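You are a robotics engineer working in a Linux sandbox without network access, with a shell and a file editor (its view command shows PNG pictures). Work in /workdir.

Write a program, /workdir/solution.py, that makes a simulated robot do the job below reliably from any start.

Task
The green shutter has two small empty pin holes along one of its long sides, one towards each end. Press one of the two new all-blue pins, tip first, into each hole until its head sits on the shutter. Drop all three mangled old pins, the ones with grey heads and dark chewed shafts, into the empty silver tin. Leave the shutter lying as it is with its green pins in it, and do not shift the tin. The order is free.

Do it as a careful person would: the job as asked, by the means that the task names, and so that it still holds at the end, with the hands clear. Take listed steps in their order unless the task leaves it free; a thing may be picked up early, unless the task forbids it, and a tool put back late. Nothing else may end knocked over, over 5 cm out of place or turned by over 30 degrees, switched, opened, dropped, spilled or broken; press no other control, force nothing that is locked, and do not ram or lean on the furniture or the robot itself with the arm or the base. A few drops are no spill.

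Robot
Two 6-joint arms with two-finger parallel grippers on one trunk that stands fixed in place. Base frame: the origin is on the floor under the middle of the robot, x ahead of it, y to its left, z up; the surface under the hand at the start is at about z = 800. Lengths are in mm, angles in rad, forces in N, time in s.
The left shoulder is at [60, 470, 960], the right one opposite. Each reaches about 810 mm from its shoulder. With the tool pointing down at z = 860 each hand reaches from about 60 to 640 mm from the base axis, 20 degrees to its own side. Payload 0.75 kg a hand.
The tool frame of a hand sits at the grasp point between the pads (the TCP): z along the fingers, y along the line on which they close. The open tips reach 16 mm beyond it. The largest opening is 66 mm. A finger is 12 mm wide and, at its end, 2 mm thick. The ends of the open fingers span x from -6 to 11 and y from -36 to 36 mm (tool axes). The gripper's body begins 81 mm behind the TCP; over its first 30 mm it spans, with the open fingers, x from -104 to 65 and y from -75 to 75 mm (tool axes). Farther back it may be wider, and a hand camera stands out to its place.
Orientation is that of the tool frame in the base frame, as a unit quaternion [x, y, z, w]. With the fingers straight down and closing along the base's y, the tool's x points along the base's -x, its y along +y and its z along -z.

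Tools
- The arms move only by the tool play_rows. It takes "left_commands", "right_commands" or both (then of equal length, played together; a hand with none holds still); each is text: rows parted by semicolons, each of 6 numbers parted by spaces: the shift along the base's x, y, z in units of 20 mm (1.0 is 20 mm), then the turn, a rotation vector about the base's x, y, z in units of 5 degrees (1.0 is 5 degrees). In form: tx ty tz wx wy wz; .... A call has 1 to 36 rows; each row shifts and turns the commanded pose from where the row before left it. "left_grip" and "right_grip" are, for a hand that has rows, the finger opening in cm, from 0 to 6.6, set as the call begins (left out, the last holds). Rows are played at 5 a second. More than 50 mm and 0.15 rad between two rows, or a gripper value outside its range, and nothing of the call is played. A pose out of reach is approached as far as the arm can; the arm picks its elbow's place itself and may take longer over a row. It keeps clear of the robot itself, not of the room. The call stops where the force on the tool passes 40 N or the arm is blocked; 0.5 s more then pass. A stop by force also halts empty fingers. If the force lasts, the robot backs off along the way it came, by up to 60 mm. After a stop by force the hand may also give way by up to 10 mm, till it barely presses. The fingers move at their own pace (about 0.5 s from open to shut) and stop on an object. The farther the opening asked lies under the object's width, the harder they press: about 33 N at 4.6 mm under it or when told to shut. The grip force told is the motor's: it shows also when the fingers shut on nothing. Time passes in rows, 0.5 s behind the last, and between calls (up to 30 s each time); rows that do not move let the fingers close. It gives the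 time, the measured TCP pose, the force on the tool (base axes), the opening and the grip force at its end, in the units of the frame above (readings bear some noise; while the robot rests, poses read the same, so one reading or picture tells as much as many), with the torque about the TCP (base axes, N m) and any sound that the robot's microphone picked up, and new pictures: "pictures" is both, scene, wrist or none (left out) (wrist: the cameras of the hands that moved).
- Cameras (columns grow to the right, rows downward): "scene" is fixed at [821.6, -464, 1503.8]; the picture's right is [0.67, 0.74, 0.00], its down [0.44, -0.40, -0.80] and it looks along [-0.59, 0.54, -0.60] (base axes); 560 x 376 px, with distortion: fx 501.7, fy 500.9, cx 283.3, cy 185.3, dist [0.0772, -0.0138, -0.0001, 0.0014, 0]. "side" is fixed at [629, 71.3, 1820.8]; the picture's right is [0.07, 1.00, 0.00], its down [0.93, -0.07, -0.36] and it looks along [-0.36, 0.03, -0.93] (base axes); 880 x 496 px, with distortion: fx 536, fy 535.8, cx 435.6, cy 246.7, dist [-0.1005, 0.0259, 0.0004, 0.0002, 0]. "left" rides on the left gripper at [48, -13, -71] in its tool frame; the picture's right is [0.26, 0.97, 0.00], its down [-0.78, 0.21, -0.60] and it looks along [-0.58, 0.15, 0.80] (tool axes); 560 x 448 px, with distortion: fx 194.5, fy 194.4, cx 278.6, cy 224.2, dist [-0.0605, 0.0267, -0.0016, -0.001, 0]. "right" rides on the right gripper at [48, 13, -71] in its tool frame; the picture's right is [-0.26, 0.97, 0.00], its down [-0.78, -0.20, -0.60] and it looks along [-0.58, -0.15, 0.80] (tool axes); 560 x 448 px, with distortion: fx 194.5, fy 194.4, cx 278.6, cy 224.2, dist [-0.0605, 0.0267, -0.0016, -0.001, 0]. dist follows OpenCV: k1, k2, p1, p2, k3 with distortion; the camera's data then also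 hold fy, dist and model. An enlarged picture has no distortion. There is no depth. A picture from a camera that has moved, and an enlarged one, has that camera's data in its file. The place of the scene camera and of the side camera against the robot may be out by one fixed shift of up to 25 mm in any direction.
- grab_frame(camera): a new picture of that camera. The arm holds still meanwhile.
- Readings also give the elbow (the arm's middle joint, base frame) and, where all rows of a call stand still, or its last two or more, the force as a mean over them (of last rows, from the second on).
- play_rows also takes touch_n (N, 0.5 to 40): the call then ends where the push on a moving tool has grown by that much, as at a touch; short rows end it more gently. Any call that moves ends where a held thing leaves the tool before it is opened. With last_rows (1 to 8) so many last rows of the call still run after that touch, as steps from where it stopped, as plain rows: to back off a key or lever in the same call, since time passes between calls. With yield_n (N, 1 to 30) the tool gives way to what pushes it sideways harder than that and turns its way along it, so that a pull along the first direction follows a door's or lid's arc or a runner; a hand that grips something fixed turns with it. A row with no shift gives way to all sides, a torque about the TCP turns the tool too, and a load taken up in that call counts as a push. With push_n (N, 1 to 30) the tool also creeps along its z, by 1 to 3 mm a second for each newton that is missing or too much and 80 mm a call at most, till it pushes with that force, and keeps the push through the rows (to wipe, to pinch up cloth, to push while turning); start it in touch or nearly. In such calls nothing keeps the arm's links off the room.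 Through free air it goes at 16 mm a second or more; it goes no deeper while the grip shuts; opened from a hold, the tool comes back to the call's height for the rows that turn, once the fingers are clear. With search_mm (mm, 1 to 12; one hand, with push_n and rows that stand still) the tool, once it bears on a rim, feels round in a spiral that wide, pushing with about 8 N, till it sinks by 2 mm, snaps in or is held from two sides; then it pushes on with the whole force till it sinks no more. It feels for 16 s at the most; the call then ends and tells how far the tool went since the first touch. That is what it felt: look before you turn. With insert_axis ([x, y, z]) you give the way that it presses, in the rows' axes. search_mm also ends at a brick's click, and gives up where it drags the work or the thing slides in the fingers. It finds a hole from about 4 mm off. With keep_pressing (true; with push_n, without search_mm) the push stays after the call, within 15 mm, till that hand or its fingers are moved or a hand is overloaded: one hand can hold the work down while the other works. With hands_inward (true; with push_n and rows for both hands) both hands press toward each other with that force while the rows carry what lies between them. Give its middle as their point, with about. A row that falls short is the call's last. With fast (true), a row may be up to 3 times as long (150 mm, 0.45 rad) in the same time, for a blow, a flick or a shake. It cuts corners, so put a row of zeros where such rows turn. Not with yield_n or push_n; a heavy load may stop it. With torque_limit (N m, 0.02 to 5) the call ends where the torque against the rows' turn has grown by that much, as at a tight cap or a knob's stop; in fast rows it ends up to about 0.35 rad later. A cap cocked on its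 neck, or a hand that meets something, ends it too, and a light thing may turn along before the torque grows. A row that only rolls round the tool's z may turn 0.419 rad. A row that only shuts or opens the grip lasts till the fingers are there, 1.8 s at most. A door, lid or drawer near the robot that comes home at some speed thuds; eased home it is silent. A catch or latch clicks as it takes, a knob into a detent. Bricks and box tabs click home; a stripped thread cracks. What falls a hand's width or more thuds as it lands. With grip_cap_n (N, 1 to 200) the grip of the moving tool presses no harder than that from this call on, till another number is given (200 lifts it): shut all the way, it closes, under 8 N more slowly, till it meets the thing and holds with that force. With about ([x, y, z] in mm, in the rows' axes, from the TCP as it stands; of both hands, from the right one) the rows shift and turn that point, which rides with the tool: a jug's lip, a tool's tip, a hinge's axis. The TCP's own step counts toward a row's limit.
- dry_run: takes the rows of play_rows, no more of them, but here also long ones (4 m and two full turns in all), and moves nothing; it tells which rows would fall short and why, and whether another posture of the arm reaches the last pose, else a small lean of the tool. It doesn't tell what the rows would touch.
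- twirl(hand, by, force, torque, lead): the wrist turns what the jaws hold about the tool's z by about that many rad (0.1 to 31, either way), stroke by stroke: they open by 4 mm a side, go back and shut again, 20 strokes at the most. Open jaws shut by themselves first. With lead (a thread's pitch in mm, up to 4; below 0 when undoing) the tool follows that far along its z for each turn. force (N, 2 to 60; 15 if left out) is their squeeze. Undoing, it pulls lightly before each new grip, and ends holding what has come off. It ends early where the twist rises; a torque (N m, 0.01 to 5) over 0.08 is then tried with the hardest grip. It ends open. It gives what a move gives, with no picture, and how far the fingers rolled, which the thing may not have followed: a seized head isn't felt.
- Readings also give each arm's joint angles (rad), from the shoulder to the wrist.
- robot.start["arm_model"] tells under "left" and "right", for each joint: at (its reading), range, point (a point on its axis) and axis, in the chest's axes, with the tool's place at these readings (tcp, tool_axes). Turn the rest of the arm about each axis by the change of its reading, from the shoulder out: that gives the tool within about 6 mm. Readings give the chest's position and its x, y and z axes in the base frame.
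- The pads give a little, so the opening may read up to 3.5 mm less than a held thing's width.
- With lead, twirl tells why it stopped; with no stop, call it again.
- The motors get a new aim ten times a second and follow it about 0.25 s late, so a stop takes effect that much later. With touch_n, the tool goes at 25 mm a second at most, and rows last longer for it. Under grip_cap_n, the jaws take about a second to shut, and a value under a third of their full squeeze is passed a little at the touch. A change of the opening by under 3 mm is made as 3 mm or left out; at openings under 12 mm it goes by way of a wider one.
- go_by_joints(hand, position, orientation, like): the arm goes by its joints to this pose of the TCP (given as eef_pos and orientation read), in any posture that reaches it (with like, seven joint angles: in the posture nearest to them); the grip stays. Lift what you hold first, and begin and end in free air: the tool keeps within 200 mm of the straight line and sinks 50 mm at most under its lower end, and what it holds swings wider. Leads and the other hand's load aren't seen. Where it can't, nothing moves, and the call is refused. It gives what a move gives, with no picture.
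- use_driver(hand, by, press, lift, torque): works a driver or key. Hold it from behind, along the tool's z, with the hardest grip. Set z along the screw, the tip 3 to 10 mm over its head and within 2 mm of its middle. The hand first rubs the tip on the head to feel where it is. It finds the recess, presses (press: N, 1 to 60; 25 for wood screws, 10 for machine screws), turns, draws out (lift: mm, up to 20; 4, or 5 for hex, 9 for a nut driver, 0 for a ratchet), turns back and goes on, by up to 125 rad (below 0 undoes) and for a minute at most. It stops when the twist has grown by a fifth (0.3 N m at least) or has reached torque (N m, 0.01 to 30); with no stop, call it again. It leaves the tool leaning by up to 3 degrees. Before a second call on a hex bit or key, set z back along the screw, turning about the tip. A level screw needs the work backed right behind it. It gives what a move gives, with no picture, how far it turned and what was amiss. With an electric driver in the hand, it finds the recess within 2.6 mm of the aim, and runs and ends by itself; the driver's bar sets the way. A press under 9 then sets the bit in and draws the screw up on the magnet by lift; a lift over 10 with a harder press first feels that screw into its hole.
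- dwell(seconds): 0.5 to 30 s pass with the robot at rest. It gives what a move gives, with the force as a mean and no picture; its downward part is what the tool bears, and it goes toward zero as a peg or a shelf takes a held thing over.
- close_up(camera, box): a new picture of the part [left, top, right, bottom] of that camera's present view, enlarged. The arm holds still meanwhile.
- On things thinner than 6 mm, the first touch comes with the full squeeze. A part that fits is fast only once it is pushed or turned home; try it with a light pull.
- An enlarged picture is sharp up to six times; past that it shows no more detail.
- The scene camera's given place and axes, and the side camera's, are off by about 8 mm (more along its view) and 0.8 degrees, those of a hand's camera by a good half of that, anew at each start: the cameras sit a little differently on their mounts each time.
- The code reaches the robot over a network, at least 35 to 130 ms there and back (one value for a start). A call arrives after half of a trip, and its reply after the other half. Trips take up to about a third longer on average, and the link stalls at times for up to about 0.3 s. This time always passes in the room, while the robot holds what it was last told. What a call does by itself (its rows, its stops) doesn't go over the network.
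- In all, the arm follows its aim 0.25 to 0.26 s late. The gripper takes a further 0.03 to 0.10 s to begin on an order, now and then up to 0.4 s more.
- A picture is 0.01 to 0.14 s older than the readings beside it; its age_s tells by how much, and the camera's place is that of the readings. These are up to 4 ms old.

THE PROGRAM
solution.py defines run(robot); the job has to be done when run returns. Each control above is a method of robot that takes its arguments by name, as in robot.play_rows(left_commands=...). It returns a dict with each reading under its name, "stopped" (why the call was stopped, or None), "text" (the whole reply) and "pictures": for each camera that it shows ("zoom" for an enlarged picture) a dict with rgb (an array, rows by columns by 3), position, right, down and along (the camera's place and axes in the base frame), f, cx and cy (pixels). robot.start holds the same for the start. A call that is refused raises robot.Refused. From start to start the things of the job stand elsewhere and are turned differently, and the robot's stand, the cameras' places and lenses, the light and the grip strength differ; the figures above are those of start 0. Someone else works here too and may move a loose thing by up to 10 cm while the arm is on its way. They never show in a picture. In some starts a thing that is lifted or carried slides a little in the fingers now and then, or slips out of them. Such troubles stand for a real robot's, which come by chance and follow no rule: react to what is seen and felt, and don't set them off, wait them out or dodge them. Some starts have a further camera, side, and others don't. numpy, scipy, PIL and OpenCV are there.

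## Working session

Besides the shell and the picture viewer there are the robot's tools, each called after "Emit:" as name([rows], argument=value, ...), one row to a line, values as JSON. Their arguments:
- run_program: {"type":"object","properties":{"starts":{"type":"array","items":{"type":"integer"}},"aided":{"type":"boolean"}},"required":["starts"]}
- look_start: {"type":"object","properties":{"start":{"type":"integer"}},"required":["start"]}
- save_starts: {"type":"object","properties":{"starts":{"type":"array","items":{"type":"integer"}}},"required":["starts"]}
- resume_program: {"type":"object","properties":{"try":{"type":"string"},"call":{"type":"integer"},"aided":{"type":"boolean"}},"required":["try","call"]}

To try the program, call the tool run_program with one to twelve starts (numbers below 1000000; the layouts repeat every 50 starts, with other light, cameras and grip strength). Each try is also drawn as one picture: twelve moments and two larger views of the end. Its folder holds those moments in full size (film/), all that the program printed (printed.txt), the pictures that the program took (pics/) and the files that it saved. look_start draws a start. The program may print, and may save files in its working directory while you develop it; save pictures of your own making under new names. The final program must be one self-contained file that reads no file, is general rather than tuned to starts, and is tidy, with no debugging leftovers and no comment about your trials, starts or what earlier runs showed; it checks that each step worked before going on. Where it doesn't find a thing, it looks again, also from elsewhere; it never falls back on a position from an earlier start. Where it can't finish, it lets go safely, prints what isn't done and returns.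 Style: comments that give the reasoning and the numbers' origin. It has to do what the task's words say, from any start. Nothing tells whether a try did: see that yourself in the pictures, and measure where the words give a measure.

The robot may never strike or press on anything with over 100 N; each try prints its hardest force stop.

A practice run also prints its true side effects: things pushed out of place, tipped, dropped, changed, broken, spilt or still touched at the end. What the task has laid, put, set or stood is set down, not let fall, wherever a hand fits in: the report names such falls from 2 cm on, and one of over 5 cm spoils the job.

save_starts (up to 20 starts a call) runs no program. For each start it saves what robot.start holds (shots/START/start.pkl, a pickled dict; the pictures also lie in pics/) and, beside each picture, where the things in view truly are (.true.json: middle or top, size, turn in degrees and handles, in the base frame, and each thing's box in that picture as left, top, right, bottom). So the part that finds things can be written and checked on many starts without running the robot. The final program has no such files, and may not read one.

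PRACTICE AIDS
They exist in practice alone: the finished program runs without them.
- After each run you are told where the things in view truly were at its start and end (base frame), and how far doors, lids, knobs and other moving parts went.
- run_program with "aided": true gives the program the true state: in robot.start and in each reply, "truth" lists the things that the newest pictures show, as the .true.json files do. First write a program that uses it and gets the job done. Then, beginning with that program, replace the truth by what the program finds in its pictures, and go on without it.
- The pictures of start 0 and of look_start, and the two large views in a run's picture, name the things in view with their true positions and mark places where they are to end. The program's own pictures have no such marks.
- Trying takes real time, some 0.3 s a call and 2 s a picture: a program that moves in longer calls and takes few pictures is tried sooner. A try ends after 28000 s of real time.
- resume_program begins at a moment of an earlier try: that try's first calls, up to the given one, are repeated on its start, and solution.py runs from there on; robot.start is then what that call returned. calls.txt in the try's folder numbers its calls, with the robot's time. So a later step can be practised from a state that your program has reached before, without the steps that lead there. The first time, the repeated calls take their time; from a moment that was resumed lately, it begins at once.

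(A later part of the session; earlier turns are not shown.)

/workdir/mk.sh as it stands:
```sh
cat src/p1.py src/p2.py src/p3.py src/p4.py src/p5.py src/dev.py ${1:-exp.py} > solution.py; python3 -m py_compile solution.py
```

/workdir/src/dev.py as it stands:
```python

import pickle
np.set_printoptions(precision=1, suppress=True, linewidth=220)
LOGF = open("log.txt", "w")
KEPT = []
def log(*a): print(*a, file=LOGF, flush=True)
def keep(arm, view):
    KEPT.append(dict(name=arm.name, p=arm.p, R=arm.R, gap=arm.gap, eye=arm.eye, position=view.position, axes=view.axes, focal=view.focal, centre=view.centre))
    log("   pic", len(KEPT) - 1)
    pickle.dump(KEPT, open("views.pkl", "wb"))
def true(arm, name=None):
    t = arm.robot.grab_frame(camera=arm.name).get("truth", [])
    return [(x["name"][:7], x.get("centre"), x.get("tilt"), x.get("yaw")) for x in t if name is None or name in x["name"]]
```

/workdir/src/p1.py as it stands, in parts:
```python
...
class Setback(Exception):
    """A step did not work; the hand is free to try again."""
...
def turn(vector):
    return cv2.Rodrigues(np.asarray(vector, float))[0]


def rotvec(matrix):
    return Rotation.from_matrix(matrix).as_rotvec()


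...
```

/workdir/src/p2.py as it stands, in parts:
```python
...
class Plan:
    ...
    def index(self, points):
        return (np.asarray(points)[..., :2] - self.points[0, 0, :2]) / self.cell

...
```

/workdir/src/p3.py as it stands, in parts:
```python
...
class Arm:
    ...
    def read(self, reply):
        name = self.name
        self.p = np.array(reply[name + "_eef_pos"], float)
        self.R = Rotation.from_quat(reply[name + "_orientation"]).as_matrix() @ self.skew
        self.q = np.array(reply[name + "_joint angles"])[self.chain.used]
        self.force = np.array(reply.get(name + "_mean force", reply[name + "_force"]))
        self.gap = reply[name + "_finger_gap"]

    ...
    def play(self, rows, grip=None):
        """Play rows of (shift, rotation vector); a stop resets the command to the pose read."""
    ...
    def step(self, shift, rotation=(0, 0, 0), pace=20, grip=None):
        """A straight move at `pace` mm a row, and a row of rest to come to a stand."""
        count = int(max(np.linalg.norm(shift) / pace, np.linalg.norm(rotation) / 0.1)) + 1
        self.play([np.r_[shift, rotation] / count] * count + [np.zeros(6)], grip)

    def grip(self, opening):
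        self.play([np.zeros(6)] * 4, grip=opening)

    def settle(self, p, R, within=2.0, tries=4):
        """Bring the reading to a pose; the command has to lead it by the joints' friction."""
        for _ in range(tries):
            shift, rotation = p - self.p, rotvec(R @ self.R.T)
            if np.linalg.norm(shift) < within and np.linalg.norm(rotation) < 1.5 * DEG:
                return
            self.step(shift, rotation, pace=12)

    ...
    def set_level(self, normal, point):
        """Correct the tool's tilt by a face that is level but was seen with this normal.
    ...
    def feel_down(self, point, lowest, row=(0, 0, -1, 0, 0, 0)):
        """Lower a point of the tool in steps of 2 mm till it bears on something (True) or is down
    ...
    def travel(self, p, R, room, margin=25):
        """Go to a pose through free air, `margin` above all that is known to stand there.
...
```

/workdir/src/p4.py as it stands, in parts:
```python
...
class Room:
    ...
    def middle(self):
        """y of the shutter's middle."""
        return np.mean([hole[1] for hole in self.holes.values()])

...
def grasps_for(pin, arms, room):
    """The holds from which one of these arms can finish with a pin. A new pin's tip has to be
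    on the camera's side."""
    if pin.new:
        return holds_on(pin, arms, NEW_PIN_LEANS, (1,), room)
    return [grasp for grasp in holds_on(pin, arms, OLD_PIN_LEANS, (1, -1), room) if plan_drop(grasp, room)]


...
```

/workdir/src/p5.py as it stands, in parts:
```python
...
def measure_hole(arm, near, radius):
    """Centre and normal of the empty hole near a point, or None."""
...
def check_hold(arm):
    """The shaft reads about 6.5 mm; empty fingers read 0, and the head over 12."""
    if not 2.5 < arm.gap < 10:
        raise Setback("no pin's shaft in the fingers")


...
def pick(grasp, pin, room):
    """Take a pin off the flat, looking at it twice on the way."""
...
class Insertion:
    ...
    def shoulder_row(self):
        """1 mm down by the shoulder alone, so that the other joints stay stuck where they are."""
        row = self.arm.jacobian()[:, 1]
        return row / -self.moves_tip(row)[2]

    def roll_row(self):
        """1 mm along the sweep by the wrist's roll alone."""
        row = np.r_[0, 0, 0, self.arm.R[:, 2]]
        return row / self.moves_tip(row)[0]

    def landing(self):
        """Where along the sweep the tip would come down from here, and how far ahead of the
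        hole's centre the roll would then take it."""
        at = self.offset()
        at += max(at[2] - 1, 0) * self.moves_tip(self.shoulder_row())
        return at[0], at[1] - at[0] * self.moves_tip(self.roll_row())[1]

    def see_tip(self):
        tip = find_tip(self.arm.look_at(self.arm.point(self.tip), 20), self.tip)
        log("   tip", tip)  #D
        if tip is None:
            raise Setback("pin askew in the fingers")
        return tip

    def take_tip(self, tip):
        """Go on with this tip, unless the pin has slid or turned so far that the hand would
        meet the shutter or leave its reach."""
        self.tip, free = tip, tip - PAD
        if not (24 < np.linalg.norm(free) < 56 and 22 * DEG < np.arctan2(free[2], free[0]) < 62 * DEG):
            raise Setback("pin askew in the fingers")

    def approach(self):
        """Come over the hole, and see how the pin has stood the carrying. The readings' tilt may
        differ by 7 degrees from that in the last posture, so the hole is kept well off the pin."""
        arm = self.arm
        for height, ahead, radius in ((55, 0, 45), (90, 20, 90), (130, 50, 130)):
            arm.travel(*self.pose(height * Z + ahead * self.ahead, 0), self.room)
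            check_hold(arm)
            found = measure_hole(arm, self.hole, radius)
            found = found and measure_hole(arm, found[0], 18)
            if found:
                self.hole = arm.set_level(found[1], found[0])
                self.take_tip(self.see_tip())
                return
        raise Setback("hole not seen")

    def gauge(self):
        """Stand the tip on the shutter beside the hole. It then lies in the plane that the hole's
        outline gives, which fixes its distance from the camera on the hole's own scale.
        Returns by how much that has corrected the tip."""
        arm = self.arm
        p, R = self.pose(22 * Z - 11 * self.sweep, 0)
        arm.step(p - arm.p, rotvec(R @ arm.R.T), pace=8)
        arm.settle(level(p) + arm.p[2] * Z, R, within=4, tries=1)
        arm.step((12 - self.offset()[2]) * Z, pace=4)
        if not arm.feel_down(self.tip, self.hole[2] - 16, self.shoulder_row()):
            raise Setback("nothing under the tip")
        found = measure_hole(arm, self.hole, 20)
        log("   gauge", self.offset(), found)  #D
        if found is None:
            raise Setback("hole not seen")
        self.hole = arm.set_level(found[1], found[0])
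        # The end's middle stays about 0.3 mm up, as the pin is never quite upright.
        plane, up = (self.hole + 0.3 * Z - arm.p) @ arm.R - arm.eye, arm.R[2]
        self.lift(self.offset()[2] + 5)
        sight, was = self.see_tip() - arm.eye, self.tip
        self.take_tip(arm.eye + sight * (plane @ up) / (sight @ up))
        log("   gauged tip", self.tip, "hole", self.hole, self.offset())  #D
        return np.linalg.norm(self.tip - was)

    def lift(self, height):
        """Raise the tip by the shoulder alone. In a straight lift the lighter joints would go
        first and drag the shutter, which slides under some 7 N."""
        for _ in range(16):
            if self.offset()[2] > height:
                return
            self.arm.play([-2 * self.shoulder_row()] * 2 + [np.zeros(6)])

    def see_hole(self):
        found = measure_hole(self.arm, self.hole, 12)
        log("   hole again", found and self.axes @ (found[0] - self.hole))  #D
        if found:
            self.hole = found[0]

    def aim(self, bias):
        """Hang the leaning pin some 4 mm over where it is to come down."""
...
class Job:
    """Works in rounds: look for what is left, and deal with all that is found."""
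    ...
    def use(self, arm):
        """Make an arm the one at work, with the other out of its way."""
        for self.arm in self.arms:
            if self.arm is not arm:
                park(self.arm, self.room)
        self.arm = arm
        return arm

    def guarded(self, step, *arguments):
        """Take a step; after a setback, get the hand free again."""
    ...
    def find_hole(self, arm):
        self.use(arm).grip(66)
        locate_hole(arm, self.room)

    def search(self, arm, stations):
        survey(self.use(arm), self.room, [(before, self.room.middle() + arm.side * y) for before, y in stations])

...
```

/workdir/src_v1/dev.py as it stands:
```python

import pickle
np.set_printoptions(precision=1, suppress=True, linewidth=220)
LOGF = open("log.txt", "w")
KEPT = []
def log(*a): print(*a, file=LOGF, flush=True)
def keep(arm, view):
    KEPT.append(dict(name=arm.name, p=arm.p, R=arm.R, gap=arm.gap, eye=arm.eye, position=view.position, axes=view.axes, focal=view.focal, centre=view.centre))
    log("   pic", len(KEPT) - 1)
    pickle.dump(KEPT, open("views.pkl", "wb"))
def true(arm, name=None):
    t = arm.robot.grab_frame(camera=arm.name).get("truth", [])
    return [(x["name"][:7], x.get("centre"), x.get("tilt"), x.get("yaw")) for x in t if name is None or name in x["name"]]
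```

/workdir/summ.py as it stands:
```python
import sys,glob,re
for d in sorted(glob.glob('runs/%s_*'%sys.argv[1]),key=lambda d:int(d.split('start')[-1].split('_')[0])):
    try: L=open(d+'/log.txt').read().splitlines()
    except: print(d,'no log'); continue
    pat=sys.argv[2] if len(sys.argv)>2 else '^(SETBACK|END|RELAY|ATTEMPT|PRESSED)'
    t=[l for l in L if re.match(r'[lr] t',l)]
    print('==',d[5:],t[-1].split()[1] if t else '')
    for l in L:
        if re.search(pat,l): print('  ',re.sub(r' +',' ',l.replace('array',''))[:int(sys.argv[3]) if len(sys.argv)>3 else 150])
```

View /workdir/view/a.png

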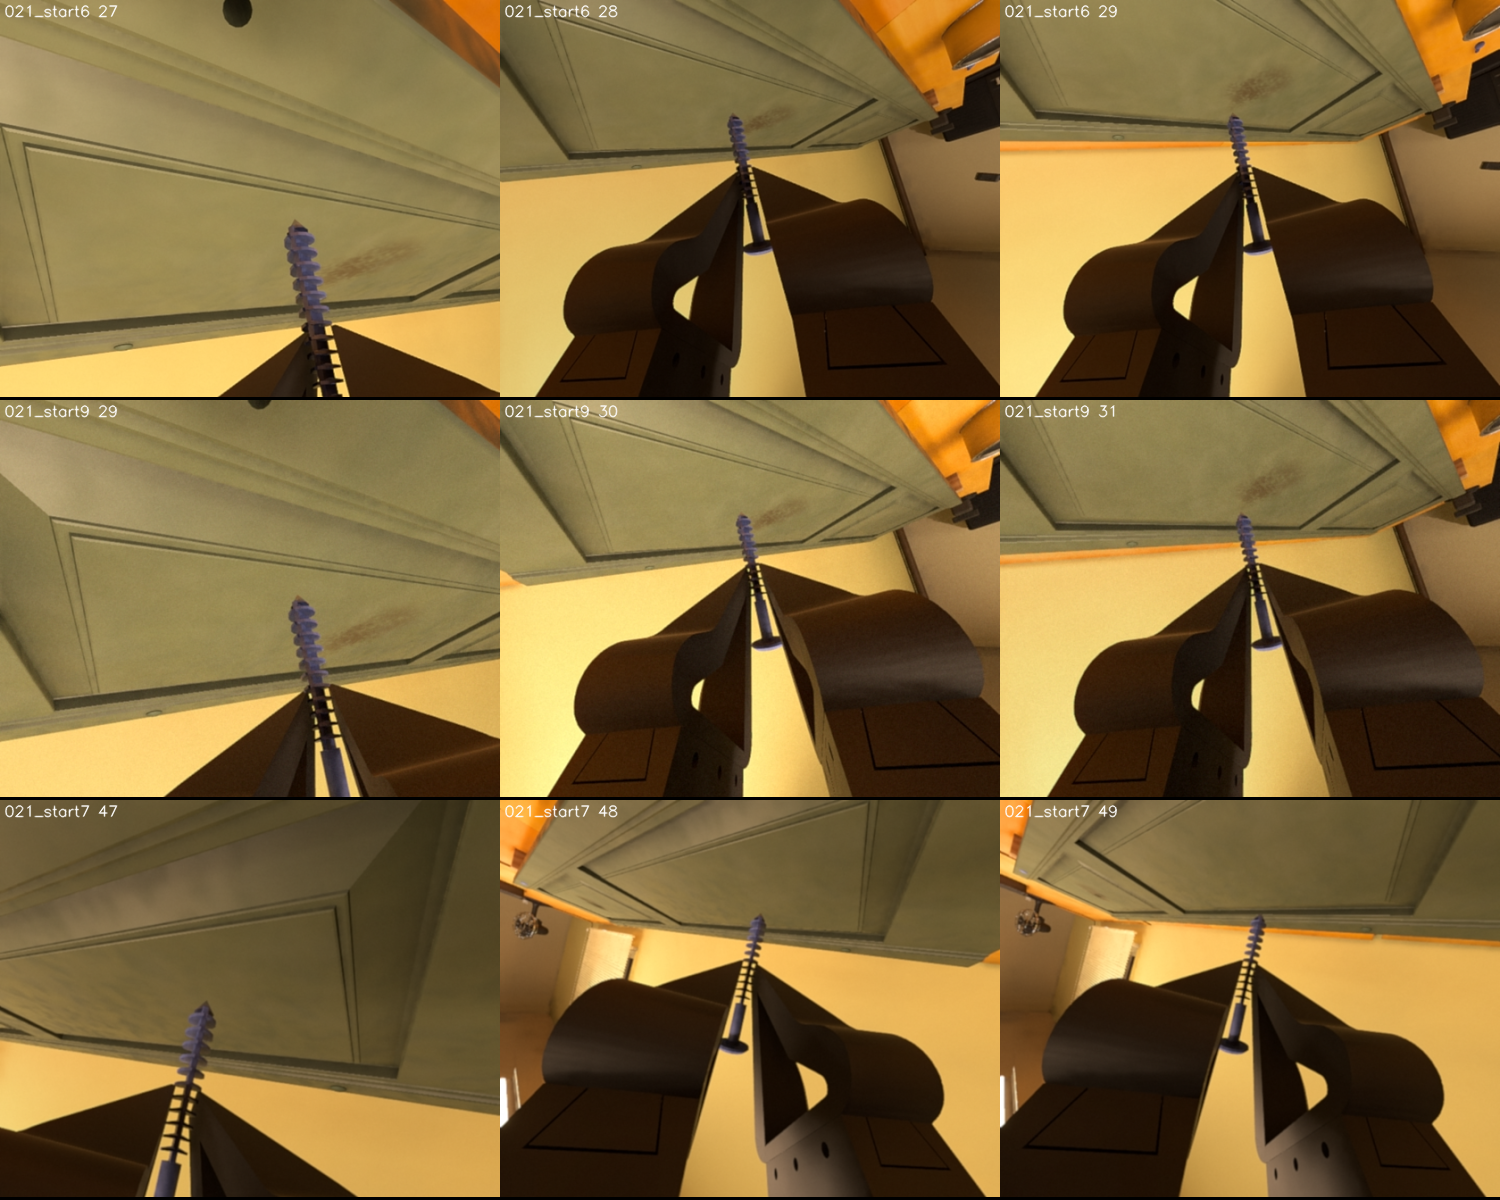

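```bash
cd /workdir && python3 summ.py 021 '^(ATTEMPT|SETBACK (?!hole not))' 170
```

```text
== 021_start1 t604.8
   ATTEMPT right bias -0.3 miss -1.29 down [-0.7 -1.1 -3.9] swept [-0.8 -1.2 -5. ] up [ 3.8 -4.4 -15.7] end [ 2.9 -4.3 -23.5]
   ATTEMPT left bias -0.3 miss 0.21 down [-1.9 0.7 0.3] swept [-1.2 0.5 0.1] up [-1.1 0.5 -0.2] end [-1.1 0.5 -0.2]
   ATTEMPT left bias -0.3 miss -0.74 down [-2.5 -0.1 0.3] swept [-0. -0.3 -0.4] up [ 1.4 -1. -9.2] end [ 0.5 -1. -15.6]
== 021_start3 t1523.4
   ATTEMPT right bias -0.3 miss -0.61 down [-0.8 -0.4 -0.4] swept [ 1.6 -2. -4.5] up [ 3. -3.7 -11.4] end [ 0.9 -2.1 -23.6]
   ATTEMPT left bias -0.3 miss -0.35 down [-3.3 0.4 0.3] swept [-0.9 0.7 0. ] up [-0.8 0.4 0.1] end [-0.8 0.4 0.1]
   ATTEMPT left bias -0.3 miss -0.56 down [-2.3 -0.1 -0.1] swept [-1.4 -0.1 -0.2] up [-0.9 0.1 -0.2] end [-0.9 0.1 -0.2]
   SETBACK pin would not go in
   ATTEMPT left bias -0.3 miss -0.44 down [-2. -0. 0.3] swept [-1.5 -0.1 0.2] up [-1.4 0.3 0.4] end [-1.4 0.3 0.4]
   ATTEMPT left bias -0.3 miss -0.57 down [-3.4 0.1 0.4] swept [-1.5 0.2 0.1] up [-1.2 0.3 0.2] end [-1.2 0.3 0.2]
   SETBACK pin would not go in
   ATTEMPT left bias -0.3 miss 0.38 down [-2.6 0.7 0.7] swept [-1.7 0.6 0.3] up [-1.2 0.7 -0.1] end [-1.2 0.7 -0.1]
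   ATTEMPT left bias -0.3 miss -0.32 down [-1.2 -0.1 -0.2] swept [-0.3 -0.5 -0.3] up [-0.4 -0.3 -0.2] end [-0.4 -0.3 -0.2]
   ATTEMPT left bias -1.6 miss -1.38 down [-3.7 -0.7 -0. ] swept [-1.8 -1.1 -0.3] up [-1.7 -0.9 -0.3] end [-1.7 -0.9 -0.3]
   SETBACK pin would not go in
   ATTEMPT left bias -0.3 miss -0.35 down [-1.9 0.1 -0.1] swept [-1.2 0.2 -0.1] up [-1. -0.1 -0.3] end [-1. -0.1 -0.3]
   ATTEMPT left bias -0.3 miss 0.03 down [-3.1 0.8 0.7] swept [-1.8 0.4 0.4] up [-1.3 0. 0.3] end [-1.3 0. 0.3]
   SETBACK pin would not go in
   ATTEMPT left bias -0.3 miss -0.63 down [-1.3 -0.4 -0.3] swept [-0. -0.6 -0.6] up [ 1. -1. -6.7] end [ 0.3 -1.5 -23.9]
== 021_start5 t908.0
   ATTEMPT left bias -0.3 miss -0.45 down [-2.1 0. 0.1] swept [ 0.1 -0.9 -2.1] up [ 0.3 -0.7 -7.9] end [ -0.1 -1.3 -23.6]
   ATTEMPT right bias -0.3 miss 0.39 down [-1.4 0.7 -0.9] swept [-1.3 0.6 -0.8] up [-1. 0.8 -0.5] end [-1. 0.8 -0.5]
   ATTEMPT right bias -1.0 miss -1.00 down [-1.5 -0.6 -0.4] swept [-1.2 -0.6 -0.5] up [-2.5 -0.5 -0.2] end [-2.5 -0.5 -0.2]
   ATTEMPT right bias 0.4 miss 0.39 down [-2. 0.9 -0.7] swept [-2.1 0.9 -0.7] up [-0.8 0.8 -0.9] end [-0.8 0.8 -0.9]
   ATTEMPT right bias -0.3 miss -0.39 down [-3.7 0.4 0.2] swept [-2.1 0.5 -0.1] up [-0.6 0.3 -0. ] end [-0.6 0.3 -0. ]
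   ATTEMPT right bias -1.6 miss -2.03 down [-1.7 -1.6 0.3] swept [-1.4 -1.5 0.1] up [-0.6 -1.9 -0.1] end [-0.6 -1.9 -0.1]
   ATTEMPT right bias 1.0 miss 1.22 down [-2.1 1.7 0.1] swept [-2. 1.6 0.1] up [-1.5 1.1 -0. ] end [-1.5 1.1 -0. ]
   SETBACK pin would not go in
   ATTEMPT right bias -0.3 miss -0.54 down [-2.2 -0.1 -0.3] swept [-1.3 -0.6 -0.5] up [-1.2 -0.2 -0.6] end [-1.2 -0.2 -0.6]
   ATTEMPT right bias -1.0 miss -0.68 down [-1.9 -0.3 -0.5] swept [-1.9 -0.1 -0.3] up [-1.9 0.4 -0.4] end [-1.9 0.4 -0.4]
   ATTEMPT right bias 0.4 miss 0.19 down [-1.1 0.4 -0.9] swept [-0.2 0.1 -4.1] up [ 2.9 -2.1 -10.6] end [ 2.3 -2. -12.7]
== 021_start6 t6491.6
   SETBACK pin has moved
   SETBACK stopped in row 1 (left hand): the force on the tool passed its limit at 40 N (the readings are from after the stop); the commanded pose is now the measured one
== 021_start7 t3593.7
   SETBACK pin has moved
   ATTEMPT right bias -0.3 miss -0.44 down [-3.1 0.3 -0.2] swept [-1.1 -0.2 -0.8] up [-1.7 0.1 -0.7] end [-1.7 0.1 -0.7]
   ATTEMPT right bias -0.3 miss -0.92 down [-1.9 -0.4 -0.1] swept [-0.6 -0.7 -0.1] up [ 2.9 -3.5 -9.4] end [ 2.2 -2.6 -23.8]
   SETBACK pin not there
   SETBACK pin has moved
   SETBACK pin has moved
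   SETBACK pin not there
== 021_start8 t537.3
   ATTEMPT right bias -0.3 miss -0.87 down [-3.1 -0.1 0.2] swept [-0.2 -0.6 -0.5] up [ 3.5 -3.2 -8.9] end [ 0.2 -0.7 -23.8]
   ATTEMPT left bias -0.3 miss -0.45 down [-2.5 0.1 0.1] swept [ 0. -0.6 -3.1] up [ 0.9 -0.5 -7. ] end [ 0.1 -0.9 -23.7]
== 021_start9 t6603.4
== 021_start10 t1875.7
   ATTEMPT right bias -0.3 miss 0.07 down [-0.3 0.1 -3.8] swept [ 0. -0.5 -4.7] up [ 2.7 -3.5 -14.4] end [ -0.5 0.8 -23. ]
   ATTEMPT left bias -0.3 miss -0.93 down [-2.8 -0.3 0.1] swept [-1.3 -0.3 0.1] up [-2.1 -0.3 0.2] end [-2.1 -0.3 0.2]
   ATTEMPT left bias -0.3 miss -0.04 down [-2.5 0.5 0.1] swept [-1.1 0.6 0.1] up [-1.3 0.7 0.4] end [-1.3 0.7 0.4]
   SETBACK pin would not go in
   ATTEMPT left bias -0.3 miss -0.06 down [-1.7 0.4 -0.1] swept [-1.3 0.2 0.1] up [-1.7 0.5 0.1] end [-1.7 0.5 0.1]
   ATTEMPT left bias -0.3 miss -0.53 down [-2.9 0.2 -0. ] swept [-2.3 0.5 -0. ] up [-2. 0.1 -0.1] end [-2. 0.1 -0.1]
   SETBACK pin would not go in
   ATTEMPT left bias -0.3 miss -0.31 down [-3.6 0.5 0.4] swept [-1.8 -0. 0.3] up [-2.3 0.5 0.4] end [-2.3 0.5 0.4]
   ATTEMPT left bias -0.3 miss 0.05 down [-2.4 0.6 0.2] swept [-1.8 0.7 0.5] up [-2.1 0.8 0.1] end [-2.1 0.8 0.1]
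   SETBACK pin would not go in
   ATTEMPT left bias -0.3 miss -0.61 down [-1.2 -0.3 -0.5] swept [ 0.1 -0.7 -3.7] up [ 0.4 -1.1 -9.3] end [ -0.5 -1.6 -23.8]
```

```bash
cd /workdir && grep -n -m2 -B48 -A8 'ATTEMPT left' runs/021_start10/log.txt | sed 's/  */ /g' | cut -c1-170 | head -130
```

```text
479-l t484.3 n3 is [418. 694.3 932.7] lag [ 1.5 -0.5 -3.8] [ 0.8 -0.2 0.7] F [ -5.6 -10.1 4.5] gap 6.6 
480-l t485.5 n3 is [418.2 694.4 932.5] lag [ 1.2 -0.6 -5.5] [0.7 0. 0.7] F [ -9.2 -11.6 6.9] gap 6.6 
481-l t486.7 n3 is [418.5 694.7 932.5] lag [ 0.8 -1. -7.5] [0.8 0.1 0.6] F [ -9.2 -11.5 9.1] gap 6.6 
482- pic 50
483- hole again [-0.3 0.3 -0.3]
484-LANDED left [-2. -0.8 0.1] miss -1.27 creep 0.90
485-l t487.9 n3 is [418.6 694.7 932.9] lag [ 0.9 -0.8 -3.9] [ 1.4 -0.2 0.6] F [-5.7 -6.8 5. ] gap 6.6 
486-l t489.1 n3 is [418.7 694.7 933. ] lag [ 1. -0.6 -0.1] [ 1.8 -0.6 0.6] F [-4.2 0.2 3. ] gap 6.6 
487-l t490.3 n3 is [418.8 694.6 933. ] lag [ 1. -0.3 3.8] [ 2.1 -0.9 0.6] F [-0.4 3.7 1.4] gap 6.6 
488-l t491.5 n3 is [418.8 694.5 933.1] lag [1.2 0. 7.6] [ 2.5 -1.2 0.8] F [ 5.1 7.6 -2.4] gap 6.6 
489-l t492.6 n3 is [419.4 695.8 933.8] lag [ 0.7 -1. 10.8] [ 2.4 -1.4 0.5] F [ 3.8 3.8 -4.5] gap 6.6 
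490-l t493.8 n3 is [419.1 695.9 935.9] lag [ 1.2 -0.9 12.6] [ 2.6 -1.8 0.5] F [ 1.3 0.3 -8.1] gap 6.6 
491-l t494.8 n2 is [420. 695.3 939.4] lag [ 1.3 -2.3 11.9] [ 2.3 -1.4 0.4] F [ 0.2 1.5 -7.5] gap 6.6 
492- pic 51
493- hole [432.8 691.6 886.3] 0.33 0.018
494- hole again [0.2 0.1 0.2]
495- hover [-3.9 -1.1 6.6] error [-0.6 -1. ]
496-l t495.9 n2 is [420.1 695.2 939.7] lag [ 1.4 -3.1 9. ] [ 2.3 -1.4 0.4] F [ 5.5 8.7 -5.1] gap 6.6 
497- hover [-3.9 -1. 6.9] error [-0.6 -0.8]
498-l t496.9 n2 is [420.3 695.3 939.6] lag [ 1.3 -4. 6.2] [ 1.9 -1.2 0.6] F [ 6.4 11. -2.1] gap 6.6 
499- hover [-4.5 -1. 6.9] error [-1.1 -0.9]
500-l t497.8 n2 is [419.3 693.9 937. ] lag [ 2.2 -3.8 6. ] [ 1.8 -1.2 0.7] F [ 6.7 11.2 -2. ] gap 6.6 
501- hover [-2.8 -0.8 4.2] error [ 0.2 -0.5]
502-l t498.8 n2 is [420. 692.8 937. ] lag [ 1.9 -2.8 6. ] [ 1.9 -1.1 0.7] F [ 6. 10.8 -1.3] gap 6.6 
503- hover [-2.5 0.6 4.3] error [0.4 0.9]
504-l t499.8 n2 is [420. 692.7 937. ] lag [ 1.6 -2. 6. ] [ 1.9 -1.1 0.7] F [ 3.8 6.6 -2.3] gap 6.6 
505- hover [-2.4 0.7 4.3] error [0.5 1. ]
506-l t500.8 n2 is [420. 692.7 937.1] lag [ 1.3 -1.1 5.9] [ 1.9 -1.1 0.7] F [ 4.6 6.6 -2.9] gap 6.6 
507- hover [-2.4 0.7 4.4] error [0.5 1. ]
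508-l t501.7 n2 is [419.9 692.9 937.1] lag [ 1.1 -0.4 5.9] [ 1.7 -1.1 0.9] F [ 2.2 2.6 -2.4] gap 6.6 
509- hover [-2.6 0.4 4.4] error [0.3 0.7]
510-l t502.7 n2 is [419.7 693.2 937.3] lag [ 1.1 -0.1 5.7] [ 1.7 -1. 0.6] F [-0.4 -3.2 -4.2] gap 6.6 
511- hover [-2.8 0.1 4.6] error [0.2 0.4]
512-l t503.9 n3 is [419.7 694. 937.4] lag [ 1. -1. 3.6] [ 1.4 -0.9 0.6] F [-3.7 -5.9 -2.2] gap 6.6 
513-l t505.1 n3 is [419.7 694.2 937.6] lag [ 0.9 -1.3 1.5] [ 1.2 -0.8 0.6] F [-3.1 -7.9 -1. ] gap 6.6 
514-l t506.2 n3 is [419.7 694.3 937.6] lag [ 0.9 -1.5 -0.5] [ 0.9 -0.4 0.9] F [ 0.5 -0.1 1.8] gap 6.6 
515-l t507.4 n3 is [419.6 694.3 937.4] lag [ 0.9 -1.6 -2.2] [ 0.7 -0.3 0.9] F [-3.3 -6.6 1.7] gap 6.6 
516-l t508.6 n3 is [419.4 694.1 935.2] lag [ 1. -1.5 -2. ] [ 0.8 -0.3 0.8] F [-2.5 -3.6 3.8] gap 6.6 
517-l t509.8 n3 is [419.3 694.3 933. ] lag [ 1.1 -1.8 -1.7] [ 0.9 -0.5 0.5] F [-4.6 -9.6 1.9] gap 6.6 
518-l t510.9 n3 is [419.3 694.4 933. ] lag [ 1. -2. -3.7] [ 0.6 -0.3 0.5] F [-2.5 -1.5 5.5] gap 6.6 
519-l t512.1 n3 is [419.4 694.6 932.8] lag [ 0.8 -2.3 -5.4] [0.8 0.1 0.4] F [-8. -8.4 7. ] gap 6.6 
520-l t513.3 n3 is [419.6 694.7 932.8] lag [ 0.5 -2.5 -7.4] [0.7 0.1 0.4] F [-9.2 -8.8 7.8] gap 6.6 
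521-l t514.5 n3 is [419.8 694.7 932.6] lag [ 0.3 -2.5 -9.1] [0.6 0.4 0.4] F [-5.2 -2.7 12.7] gap 6.6 
522- pic 52
523- hole again [-0.4 -0.2 -0.2]
524-LANDED left [-2.8 -0.3 0.1] miss -0.93 creep 0.41
525-l t516.9 n9 is [422.3 696.3 933.6] lag [ -2.2 -4.1 -10.1] [0.3 1.1 0.3] F [-4. -4.9 8. ] gap 6.6 
526-l t519.3 n9 is [427.8 700.9 934.2] lag [ -1.6 -4. -12.7] [ 0.6 1.3 -0. ] F [-6.1 -5.9 11.4] gap 6.6 
527:ATTEMPT left bias -0.3 miss -0.93 down [-2.8 -0.3 0.1] swept [-1.3 -0.3 0.1] up [-2.1 -0.3 0.2] end [-2.1 -0.3 0.2]
528-l t520.8 n3 is [427.9 700.9 934.3] lag [-1.6 -3.8 -8.8] [ 1.1 0.9 -0.2] F [-3.8 -4.5 6.9] gap 6.6 
529-l t521.9 n3 is [427.9 700.8 934.4] lag [-1.4 -3.5 -4.8] [ 1.5 0.6 -0. ] F [5.4 7.2 6.6] gap 6.6 
530-l t523.1 n3 is [427.8 700.7 934.5] lag [-1.2 -3.2 -0.9] [2. 0.2 0. ] F [ 0. -0.2 2.7] gap 6.6 
531-l t524.3 n3 is [427.8 700.6 934.6] lag [-1. -2.9 3. ] [ 2.2 -0.2 0.1] F [3.4 3.9 0.9] gap 6.6 
532-l t525.5 n3 is [428. 700. 934.9] lag [-1.1 -2.1 6.7] [ 2.3 -0.7 0.2] F [ 7.1 8.8 -2.3] gap 6.6 
533-l t526.6 n3 is [426.9 700.5 934.9] lag [ 0.2 -2.4 10.7] [ 2.2 -1.4 0.4] F [ 5.2 8.5 -5.3] gap 6.6 
534-l t527.8 n3 is [426.5 700.6 937.5] lag [ 0.7 -2.3 12.1] [ 2.3 -1.5 0.6] F [ 5.8 8.5 -5.4] gap 6.6 
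535-l t529.0 n3 is [426.6 700.8 940.6] lag [ 0.8 -2.3 13. ] [ 2.3 -1.5 0.5] F [ 4.5 3.8 -6. ] gap 6.6 
--
551-l t545.0 n3 is [435.2 707.2 935.5] lag [-0. -2.8 -1.7] [ 0.8 -0.2 0.5] F [-5.1 -4.7 3.2] gap 6.6 
552-l t546.2 n3 is [435.3 707.3 934.7] lag [-0.1 -3. -2.9] [ 0.6 -0. 0.6] F [-6.5 -8.1 2.8] gap 6.6 
553-l t547.4 n3 is [436.1 707.1 934.6] lag [-0.9 -2.8 -4.8] [0.8 0.2 0.4] F [-6.8 -7.2 3.5] gap 6.6 
554-l t548.6 n3 is [436.4 707.2 934.5] lag [-1.2 -2.9 -6.7] [0.5 0.4 0.2] F [-5.1 -4.9 8.2] gap 6.6 
555-l t549.8 n3 is [436.8 707.4 934.2] lag [-1.6 -3.1 -8.4] [0.6 0.7 0. ] F [-5.9 -4.2 11.1] gap 6.6 
556- pic 54
557- hole [433.5 692.8 886.3] 0.34 0.012
558- gauge [-12.2 1.9 0.3] (array([433.7, 693. , 886.3]), array([0., 0., 1.]))
559- skew [ 1.2 -1.5 -0.6]
560-l t551.0 n3 is [436.9 707.5 934.3] lag [-1.6 -3. -4.5] [1.1 0.2 0. ] F [-6.7 -8.4 4.4] gap 6.6 
561-l t552.2 n3 is [436.9 707.5 934.3] lag [-1.5 -2.8 -0.5] [ 1.5 -0. 0.1] F [-3. -4.2 3.2] gap 6.6 
562-l t553.4 n3 is [436.9 707.4 934.4] lag [-1.3 -2.5 3.4] [ 1.9 -0.3 0.1] F [0.9 1.5 1. ] gap 6.6 
563-l t554.8 n3 is [436.9 707.4 934.5] lag [-1.2 -2.3 7.4] [ 2.2 -0.7 0.2] F [ 2.7 6.2 -0.9] gap 6.6 
564-l t556.0 n3 is [437. 707.4 934.6] lag [-1.1 -2.1 11.3] [ 2.6 -1. 0.1] F [ 7.1 10.4 -3.1] gap 6.6 
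565-l t557.1 n3 is [436.8 707.4 936.3] lag [-0.8 -1.9 13.6] [ 2.7 -1.4 0.2] F [ 4.2 6.7 -5.8] gap 6.6 
566-l t558.3 n3 is [437.2 708.5 938.8] lag [-1. -2.8 15.1] [ 2.8 -1.6 0.2] F [ 2.1 2.9 -6.9] gap 6.6 
567-l t559.5 n3 is [437.2 708.7 944. ] lag [-0.9 -2.9 13.9] [ 2.5 -1.5 0.3] F [ 4.3 8. -5.1] gap 6.6 
568- pic 55
569- tip blue end -2.4 apex 2.3 0.9 noise 2.9 strength 30.6
570- tip [31.8 0.2 36.7]
571- gauged tip [31.7 0.3 36.8] hole [433.7 693.1 886.3] [-13.6 0.7 10. ]
572-l t561.4 n6 is [420.9 693.8 946.6] lag [-0.9 -2.1 10. ] [ 2.3 -1.6 0.9] F [ 9.4 13.6 -2.9] gap 6.6 
573- pic 56
574- hole [432.9 692. 886.3] 0.30 0.008
575- hole again [1.1 0. 0.2]
576- hover [-3. 1. 13.8] error [1.3 1.4]
577-l t562.4 n2 is [421.1 694.5 946.2] lag [-1.2 -1.2 6.4] [ 2.1 -1.5 0.9] F [ 3.3 5.7 -1.8] gap 6.6 
578- hover [-3.8 0.6 13.5] error [0.4 0.8]
579-l t563.4 n2 is [421.1 695.8 946.2] lag [-1.4 -1.8 2.4] [ 1.5 -1.1 0.9] F [3.1 4.7 1.1] gap 6.6 
580- hover [-5.2 -0.4 13.6] error [-1. -0.5]
581-l t564.4 n2 is [421.7 696.3 944.8] lag [-2.3 -3.2 -0.2] [ 1.1 -0.9 0.8] F [3.7 5.8 2.6] gap 6.6 
582- hover [-6.4 -0.4 12.2] error [-2.3 -0.9]
583-l t565.4 n2 is [420.5 694.5 940.9] lag [-1.9 -3.2 -0.3] [ 1.1 -0.8 0.7] F [3.1 4.6 2.7] gap 6.6 
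584- hover [-4.3 -0. 8.3] error [-0.8 -0.2]
585-l t566.4 n2 is [420.1 694.2 939.1] lag [-1.8 -3.5 -2.5] [ 0.9 -0.6 0.8] F [1.8 3.1 5.3] gap 6.6 
586- hover [-4.1 -0.1 6.6] error [-0.8 -0.3]
587-l t567.3 n2 is [419.9 694. 937.5] lag [-1.9 -3.8 -3.5] [ 0.7 -0.5 0.8] F [1.2 2.5 5.4] gap 6.6 
588- hover [-4. -0.1 5. ] error [-0.9 -0.4]
589-l t568.5 n3 is [419.1 692.9 934.8] lag [-1.1 -2.8 -2.7] [ 0.3 -0.3 0.9] F [2. 2.1 5.5] gap 6.6 
590-l t569.7 n3 is [419.4 692.8 933.6] lag [-1.5 -2.8 -3.5] [ 0.4 -0.2 0.7] F [1.1 1.2 5.9] gap 6.6 
591-l t570.9 n3 is [419.2 692.7 932.8] lag [-1.4 -2.8 -4.6] [0.3 0. 0.8] F [-1.6 -1. 6.3] gap 6.6 
592-l t572.0 n3 is [419.4 692.9 932.6] lag [-1.6 -3.1 -6.4] [0.2 0.1 0.7] F [-10.1 -10.6 8.3] gap 6.6 
593-l t573.2 n3 is [419.4 693.7 932.5] lag [-1.7 -4. -8.2] [0.6 0.2 0.6] F [-9.6 -9.9 9.8] gap 6.6 
594- pic 57
595- hole again [-0.2 -0.3 -0.1]
596-LANDED left [-2.5 0.5 0.1] miss -0.04 creep 0.10
597-l t575.7 n9 is [421.4 695.2 933.3] lag [-3.7 -5.5 -9. ] [0.5 1.4 0.2] F [-1.5 0.1 7.4] gap 6.6 
598-l t578.1 n9 is [428.1 699.8 934.5] lag [ -3. -4.8 -11.9] [ 0.7 1.2 -0.3] F [-6.5 -7.9 10.1] gap 6.6 
599:ATTEMPT left bias -0.3 miss -0.04 down [-2.5 0.5 0.1] swept [-1.1 0.6 0.1] up [-1.3 0.7 0.4] end [-1.3 0.7 0.4]
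600-l t579.2 n3 is [428.3 699.8 934.6] lag [-3.1 -4.6 -7.9] [ 1.1 0.8 -0.4] F [-1.4 -0.7 9.6] gap 6.6 
601-l t580.4 n3 is [428.3 699.8 934.6] lag [-2.9 -4.4 -3.9] [ 1.5 0.5 -0.2] F [1.5 3.7 7.1] gap 6.6 
602-l t581.6 n3 is [428.5 699.7 934.7] lag [-3. -4.1 -0. ] [ 1.9 -0. -0.1] F [-4. -4.6 2.3] gap 6.6 
603-l t582.9 n3 is [428.4 699.6 934.8] lag [-2.7 -3.8 3.9] [ 2.2 -0.4 0.1] F [ 0.2 -0.9 -1.1] gap 6.6 
604-l t584.2 n3 is [428.4 699.5 934.9] lag [-2.5 -3.5 7.8] [ 2.3 -0.8 0.3] F [ 5.8 5.9 -2.7] gap 6.6 
605-l t585.4 n3 is [427.2 699.7 934.1] lag [-1.2 -3.5 12.6] [ 2.5 -1.4 0.5] F [ 4. 4.6 -6.4] gap 6.6 
606-l t586.5 n3 is [427.2 699.9 938.4] lag [-1. -3.5 12.3] [ 2.4 -1.5 0.6] F [ 6. 9.4 -4.4] gap 6.6 
607- pic 58
```

```bash
cd /workdir && python3 summ.py 021 '^(   tip \[|   gauged|ATTEMPT|PIN.*True)' 100 | awk '/start(3|10) /{p=1} /start(5|6|7|8|9) /{p=0} p' | cut -c1-90 | head -90
```

```text
== 021_start3 t1523.4
   PIN [ 311.6 -296.7 807. ] True right 1 35.0 0.0
    tip [29. 0.4 35.9]
    tip [28.9 0.5 35.9]
    gauged tip [28.3 0.2 38.9] hole [ 440.8 -445.7 893.2] [-6.7 2.7 6.6]
   ATTEMPT right bias -0.3 miss -0.61 down [-0.8 -0.4 -0.4] swept [ 1.6 -2. -4.5] up [ 3. 
   PIN [309.3 490. 807. ] True left 1 35.0 0.0
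    tip [33.4 0.1 36.6]
    tip [33.4 0. 36.6]
    gauged tip [33.1 0.2 38.3] hole [445.3 647.4 898.3] [-10.5 1.3 6.9]
   ATTEMPT left bias -0.3 miss -0.35 down [-3.3 0.4 0.3] swept [-0.9 0.7 0. ] up [-0.8 0.4
    tip [32.2 1.2 38. ]
    tip [33.3 0.3 38.3]
    gauged tip [33.4 0.2 37.7] hole [445.6 645.9 897.7] [-9.7 -2. 7.8]
   ATTEMPT left bias -0.3 miss -0.56 down [-2.3 -0.1 -0.1] swept [-1.4 -0.1 -0.2] up [-0.9
    tip [30.3 1.2 37.1]
   PIN [310.9 495.4 807. ] True left 1 35.0 0.0
    tip [34.7 0.1 36.9]
    tip [34.9 0.1 36.9]
    gauged tip [34.7 0.2 38.6] hole [445.8 646.6 898.5] [-15.2 1.3 6. ]
   ATTEMPT left bias -0.3 miss -0.44 down [-2. -0. 0.3] swept [-1.5 -0.1 0.2] up [-1.4 0.3
    tip [32.1 -2.6 38.5]
    tip [34.7 0.2 38.6]
    gauged tip [34.7 0.2 38.5] hole [445.6 646.4 897.7] [-9.4 -0.7 7.3]
   ATTEMPT left bias -0.3 miss -0.57 down [-3.4 0.1 0.4] swept [-1.5 0.2 0.1] up [-1.2 0.3
    tip [31.4 1.3 37.9]
   PIN [310.9 495.4 807. ] True left 1 31.0 0.0
    tip [34. 0.2 34.2]
    tip [36.3 -0.1 34.6]
    gauged tip [36.8 -0.5 30.7] hole [446.2 647.4 898.7] [-11. -7.6 7.7]
   ATTEMPT left bias -0.3 miss 0.38 down [-2.6 0.7 0.7] swept [-1.7 0.6 0.3] up [-1.2 0.7 
    tip [34.7 0. 30.3]
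    tip [34.5 -0.2 30.4]
    gauged tip [33.6 0.3 36.1] hole [445.9 648.8 899.4] [-12.1 4.7 7.5]
    tip [34.1 0.3 36.2]
    gauged tip [34.4 0.1 34.6] hole [446.2 646.5 898.4] [-11.7 -3.6 6.6]
   ATTEMPT left bias -0.3 miss -0.32 down [-1.2 -0.1 -0.2] swept [-0.3 -0.5 -0.3] up [-0.4
    tip [34.1 0.2 34.6]
   ATTEMPT left bias -1.6 miss -1.38 down [-3.7 -0.7 -0. ] swept [-1.8 -1.1 -0.3] up [-1.7
    tip [30.3 -2.4 34.2]
   PIN [307.8 490.6 807. ] True left 1 35.0 0.0
    tip [32.3 -0.5 36.5]
    tip [32.3 -0.5 36.5]
    gauged tip [31.7 -0.2 40.2] hole [446.2 646.2 898.3] [-15.8 3.8 7.1]
   ATTEMPT left bias -0.3 miss -0.35 down [-1.9 0.1 -0.1] swept [-1.2 0.2 -0.1] up [-1. -0
    tip [28.7 0.5 39.6]
    tip [31.7 -0.1 40.2]
    gauged tip [31.8 -0.1 39.8] hole [446.1 645.2 897.3] [-10.7 -1.5 7.8]
   ATTEMPT left bias -0.3 miss 0.03 down [-3.1 0.8 0.7] swept [-1.8 0.4 0.4] up [-1.3 0. 0
    tip [33.7 -0.8 40.2]
   PIN [312.5 495.4 807. ] True left 1 31.0 0.0
    tip [35.2 -1.3 34.6]
    tip [33.4 0.4 34.2]
    gauged tip [33.7 0.2 32.2] hole [446.7 647.2 899.1] [-17.2 -2.9 7.9]
   ATTEMPT left bias -0.3 miss -0.63 down [-1.3 -0.4 -0.3] swept [-0. -0.6 -0.6] up [ 1. -
== 021_start10 t1875.7
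   PIN [ 314.8 -243.5 807. ] True right 1 35.0 10.0
    tip [29.2 -0.2 35.9]
    tip [29.2 -0.1 35.9]
    gauged tip [29. -0.2 37.4] hole [ 434.1 -387.5 887.6] [-10.6 0.9 5.7]
   ATTEMPT right bias -0.3 miss 0.07 down [-0.3 0.1 -3.8] swept [ 0. -0.5 -4.7] up [ 2.7 -
   PIN [313.1 547.1 807. ] True left 1 35.0 0.0
    tip [31.8 0.6 36.2]
    tip [31.9 0.3 36.3]
    gauged tip [31.9 0.3 36.7] hole [433.6 692.9 886.4] [-12.3 -0.8 6.4]
   ATTEMPT left bias -0.3 miss -0.93 down [-2.8 -0.3 0.1] swept [-1.3 -0.3 0.1] up [-2.1 -
    tip [28.4 -2.2 36.5]
    tip [31.8 0.2 36.7]
    gauged tip [31.7 0.3 36.8] hole [433.7 693.1 886.3] [-13.6 0.7 10. ]
   ATTEMPT left bias -0.3 miss -0.04 down [-2.5 0.5 0.1] swept [-1.1 0.6 0.1] up [-1.3 0.7
    tip [30.4 1.2 36.5]
   PIN [317.2 533.4 807. ] True left 1 35.0 0.0
    tip [30.7 0.2 36.1]
    tip [30.7 0.3 36.1]
    gauged tip [30.3 0.6 38.7] hole [434.1 693.2 886.4] [-12.3 0.2 7.8]
   ATTEMPT left bias -0.3 miss -0.06 down [-1.7 0.4 -0.1] swept [-1.3 0.2 0.1] up [-1.7 0.
    tip [27.6 -1.7 38.6]
    tip [30.3 0.6 38.7]
    gauged tip [30.3 0.6 38.7] hole [434.3 693.3 886.3] [-10.8 0.3 7.6]
   ATTEMPT left bias -0.3 miss -0.53 down [-2.9 0.2 -0. ] swept [-2.3 0.5 -0. ] up [-2. 0.
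    tip [28.8 2.3 38.2]
   PIN [317.2 533.4 807. ] True left 1 31.0 0.0
   PIN [329.3 568.6 807. ] True left 1 35.0 -22.0
    tip [30.6 0.2 36.1]
    tip [30.6 0.2 36.1]
    gauged tip [30.5 0.3 36.8] hole [434.5 693.2 886.2] [-11.1 1. 7. ]
   ATTEMPT left bias -0.3 miss -0.31 down [-3.6 0.5 0.4] swept [-1.8 -0. 0.3] up [-2.3 0.5
    tip [28.8 1.9 36.3]
    tip [30.5 0.3 36.8]
    gauged tip [30.5 0.3 36.9] hole [435. 693. 886.5] [-11.3 0.2 7.9]
```

```bash
cd /workdir && python3 - <<'E'
s=open('src/p5.py').read()
old=s[s.index('        """Come over the hole, and see how'):s.index('    def gauge(self):')]
new='''        """Come over the hole, and see how the pin has stood the carrying. The camera sees the tip
        30 degrees under the level and nothing under 52; the first station puts the hole midway,
        as the readings' tilt may differ by 7 degrees from that in the last posture."""
        arm = self.arm
        for offset, radius in (([0, -12, 35], 35), ([-30, -50, 45], 60), ([30, -70, 70], 90)):
            pose = self.pose(offset @ self.axes, 0)
            arm.travel(*pose, self.room)
            arm.settle(*pose, within=6, tries=1)
            check_hold(arm)
            found = measure_hole(arm, self.hole, radius)
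            found = found and measure_hole(arm, found[0], 18)
            if found:
                self.hole = arm.set_level(found[1], found[0])
                self.take_tip(self.see_tip())
                return
        raise Setback("hole not seen")

'''
s=s.replace(old,new)
open('src/p5.py','w').write(s)
E
cat > exp.py <<'E'

class Trial(Insertion):
    def touch(self, light):
        arm = self.arm
        if not light:
            return arm.feel_down(self.tip, self.hole[2] - 4, self.shoulder_row())
        arm.feel_down(self.tip, self.hole[2] + 2.2, self.shoulder_row())
        arm.feel_down(self.tip, self.hole[2] + 0.7, self.shoulder_row() / 2)

    def land(self, bias):
        for last in (False, False, False, True):
            self.aim(bias - self.creep)
            self.touch(self.light)
            self.see_hole()
            along, ahead = self.landing()
            log("LANDED", self.arm.name, self.kind, self.offset(), "miss %.2f creep %.2f" % (ahead, self.creep))
            self.creep += 0.5 * np.clip(ahead - bias, -1.5, 1.5)
            if last or self.offset()[2] < -1.5 or (abs(ahead - bias) < 0.7 and -4.5 < along < 0.3):
                return
            self.lift(3)

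    def attempt(self, bias):
        arm = self.arm
        self.land(bias)
        down = self.offset(); land = self.landing(); p0 = arm.p
        arm.play([(self.roll_row() * (2 - self.offset()[0]) + self.shoulder_row() * self.push) / 8] * 8 + [np.zeros(6)])
        swept = self.offset(); back = (arm.p - p0) @ self.sweep
        upright = rotvec(self.pose(0 * Z, 0)[1] @ arm.R.T)
        shift = (np.eye(3) - turn(upright)) @ arm.R @ self.tip - 1.5 * self.sweep - self.sink * Z
        arm.play([np.r_[shift, upright] / 8] * 8 + [np.zeros(6)])
        up = self.offset()
        if up[2] > -4:
            arm.feel_down(self.tip, self.hole[2] - 4)
        ok = self.offset()[2] < -3.5
        log("ATTEMPT", arm.name, self.kind, "OK" if ok else "--", "miss %.2f" % land[1], "down", down, "swept", swept, "back %.1f" % back, "up", up, "end", self.offset())
        return ok

    def run(self):
        self.approach()
        creeps = {}
        if self.gauge() > 3:
            self.gauge()
        for k in range(12):
            self.kind, self.light, self.SHORT, self.push, self.sink = [("A", False, 2.4, 0, 2.5), ("B", True, 2.4, 1, 5), ("C", True, 1.2, 1, 5), ("D", True, 1.8, 3, 5)][k % 4]
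            self.creep = creeps.get(self.light, 0.2 if self.light else 0.9)
            self.attempt(-0.3)
            creeps[self.light] = self.creep
            self.lift(6)
            self.gauge()


def run(robot):
    job = Job(robot)
    room = job.room
    for arm in job.arms:
        job.find_hole(arm)
    for arm in job.arms[::-1]:
        job.search(arm, job.STRIP)
    for arm in job.arms:
        def go():
            pin = max((p for p in room.pins if p.new), key=lambda p: p.middle[1] * arm.side)
            grasp = grasps_for(pin, [arm], room)[0]
            job.use(arm)
            pick(grasp, pin, room)
            Trial(arm, room).run()
            arm.step(80 * Z)
            arm.grip(40)
            arm.pin = arm.grasp = None
        job.guarded(go)
E
sh mk.sh
```

```text
(no output)
```

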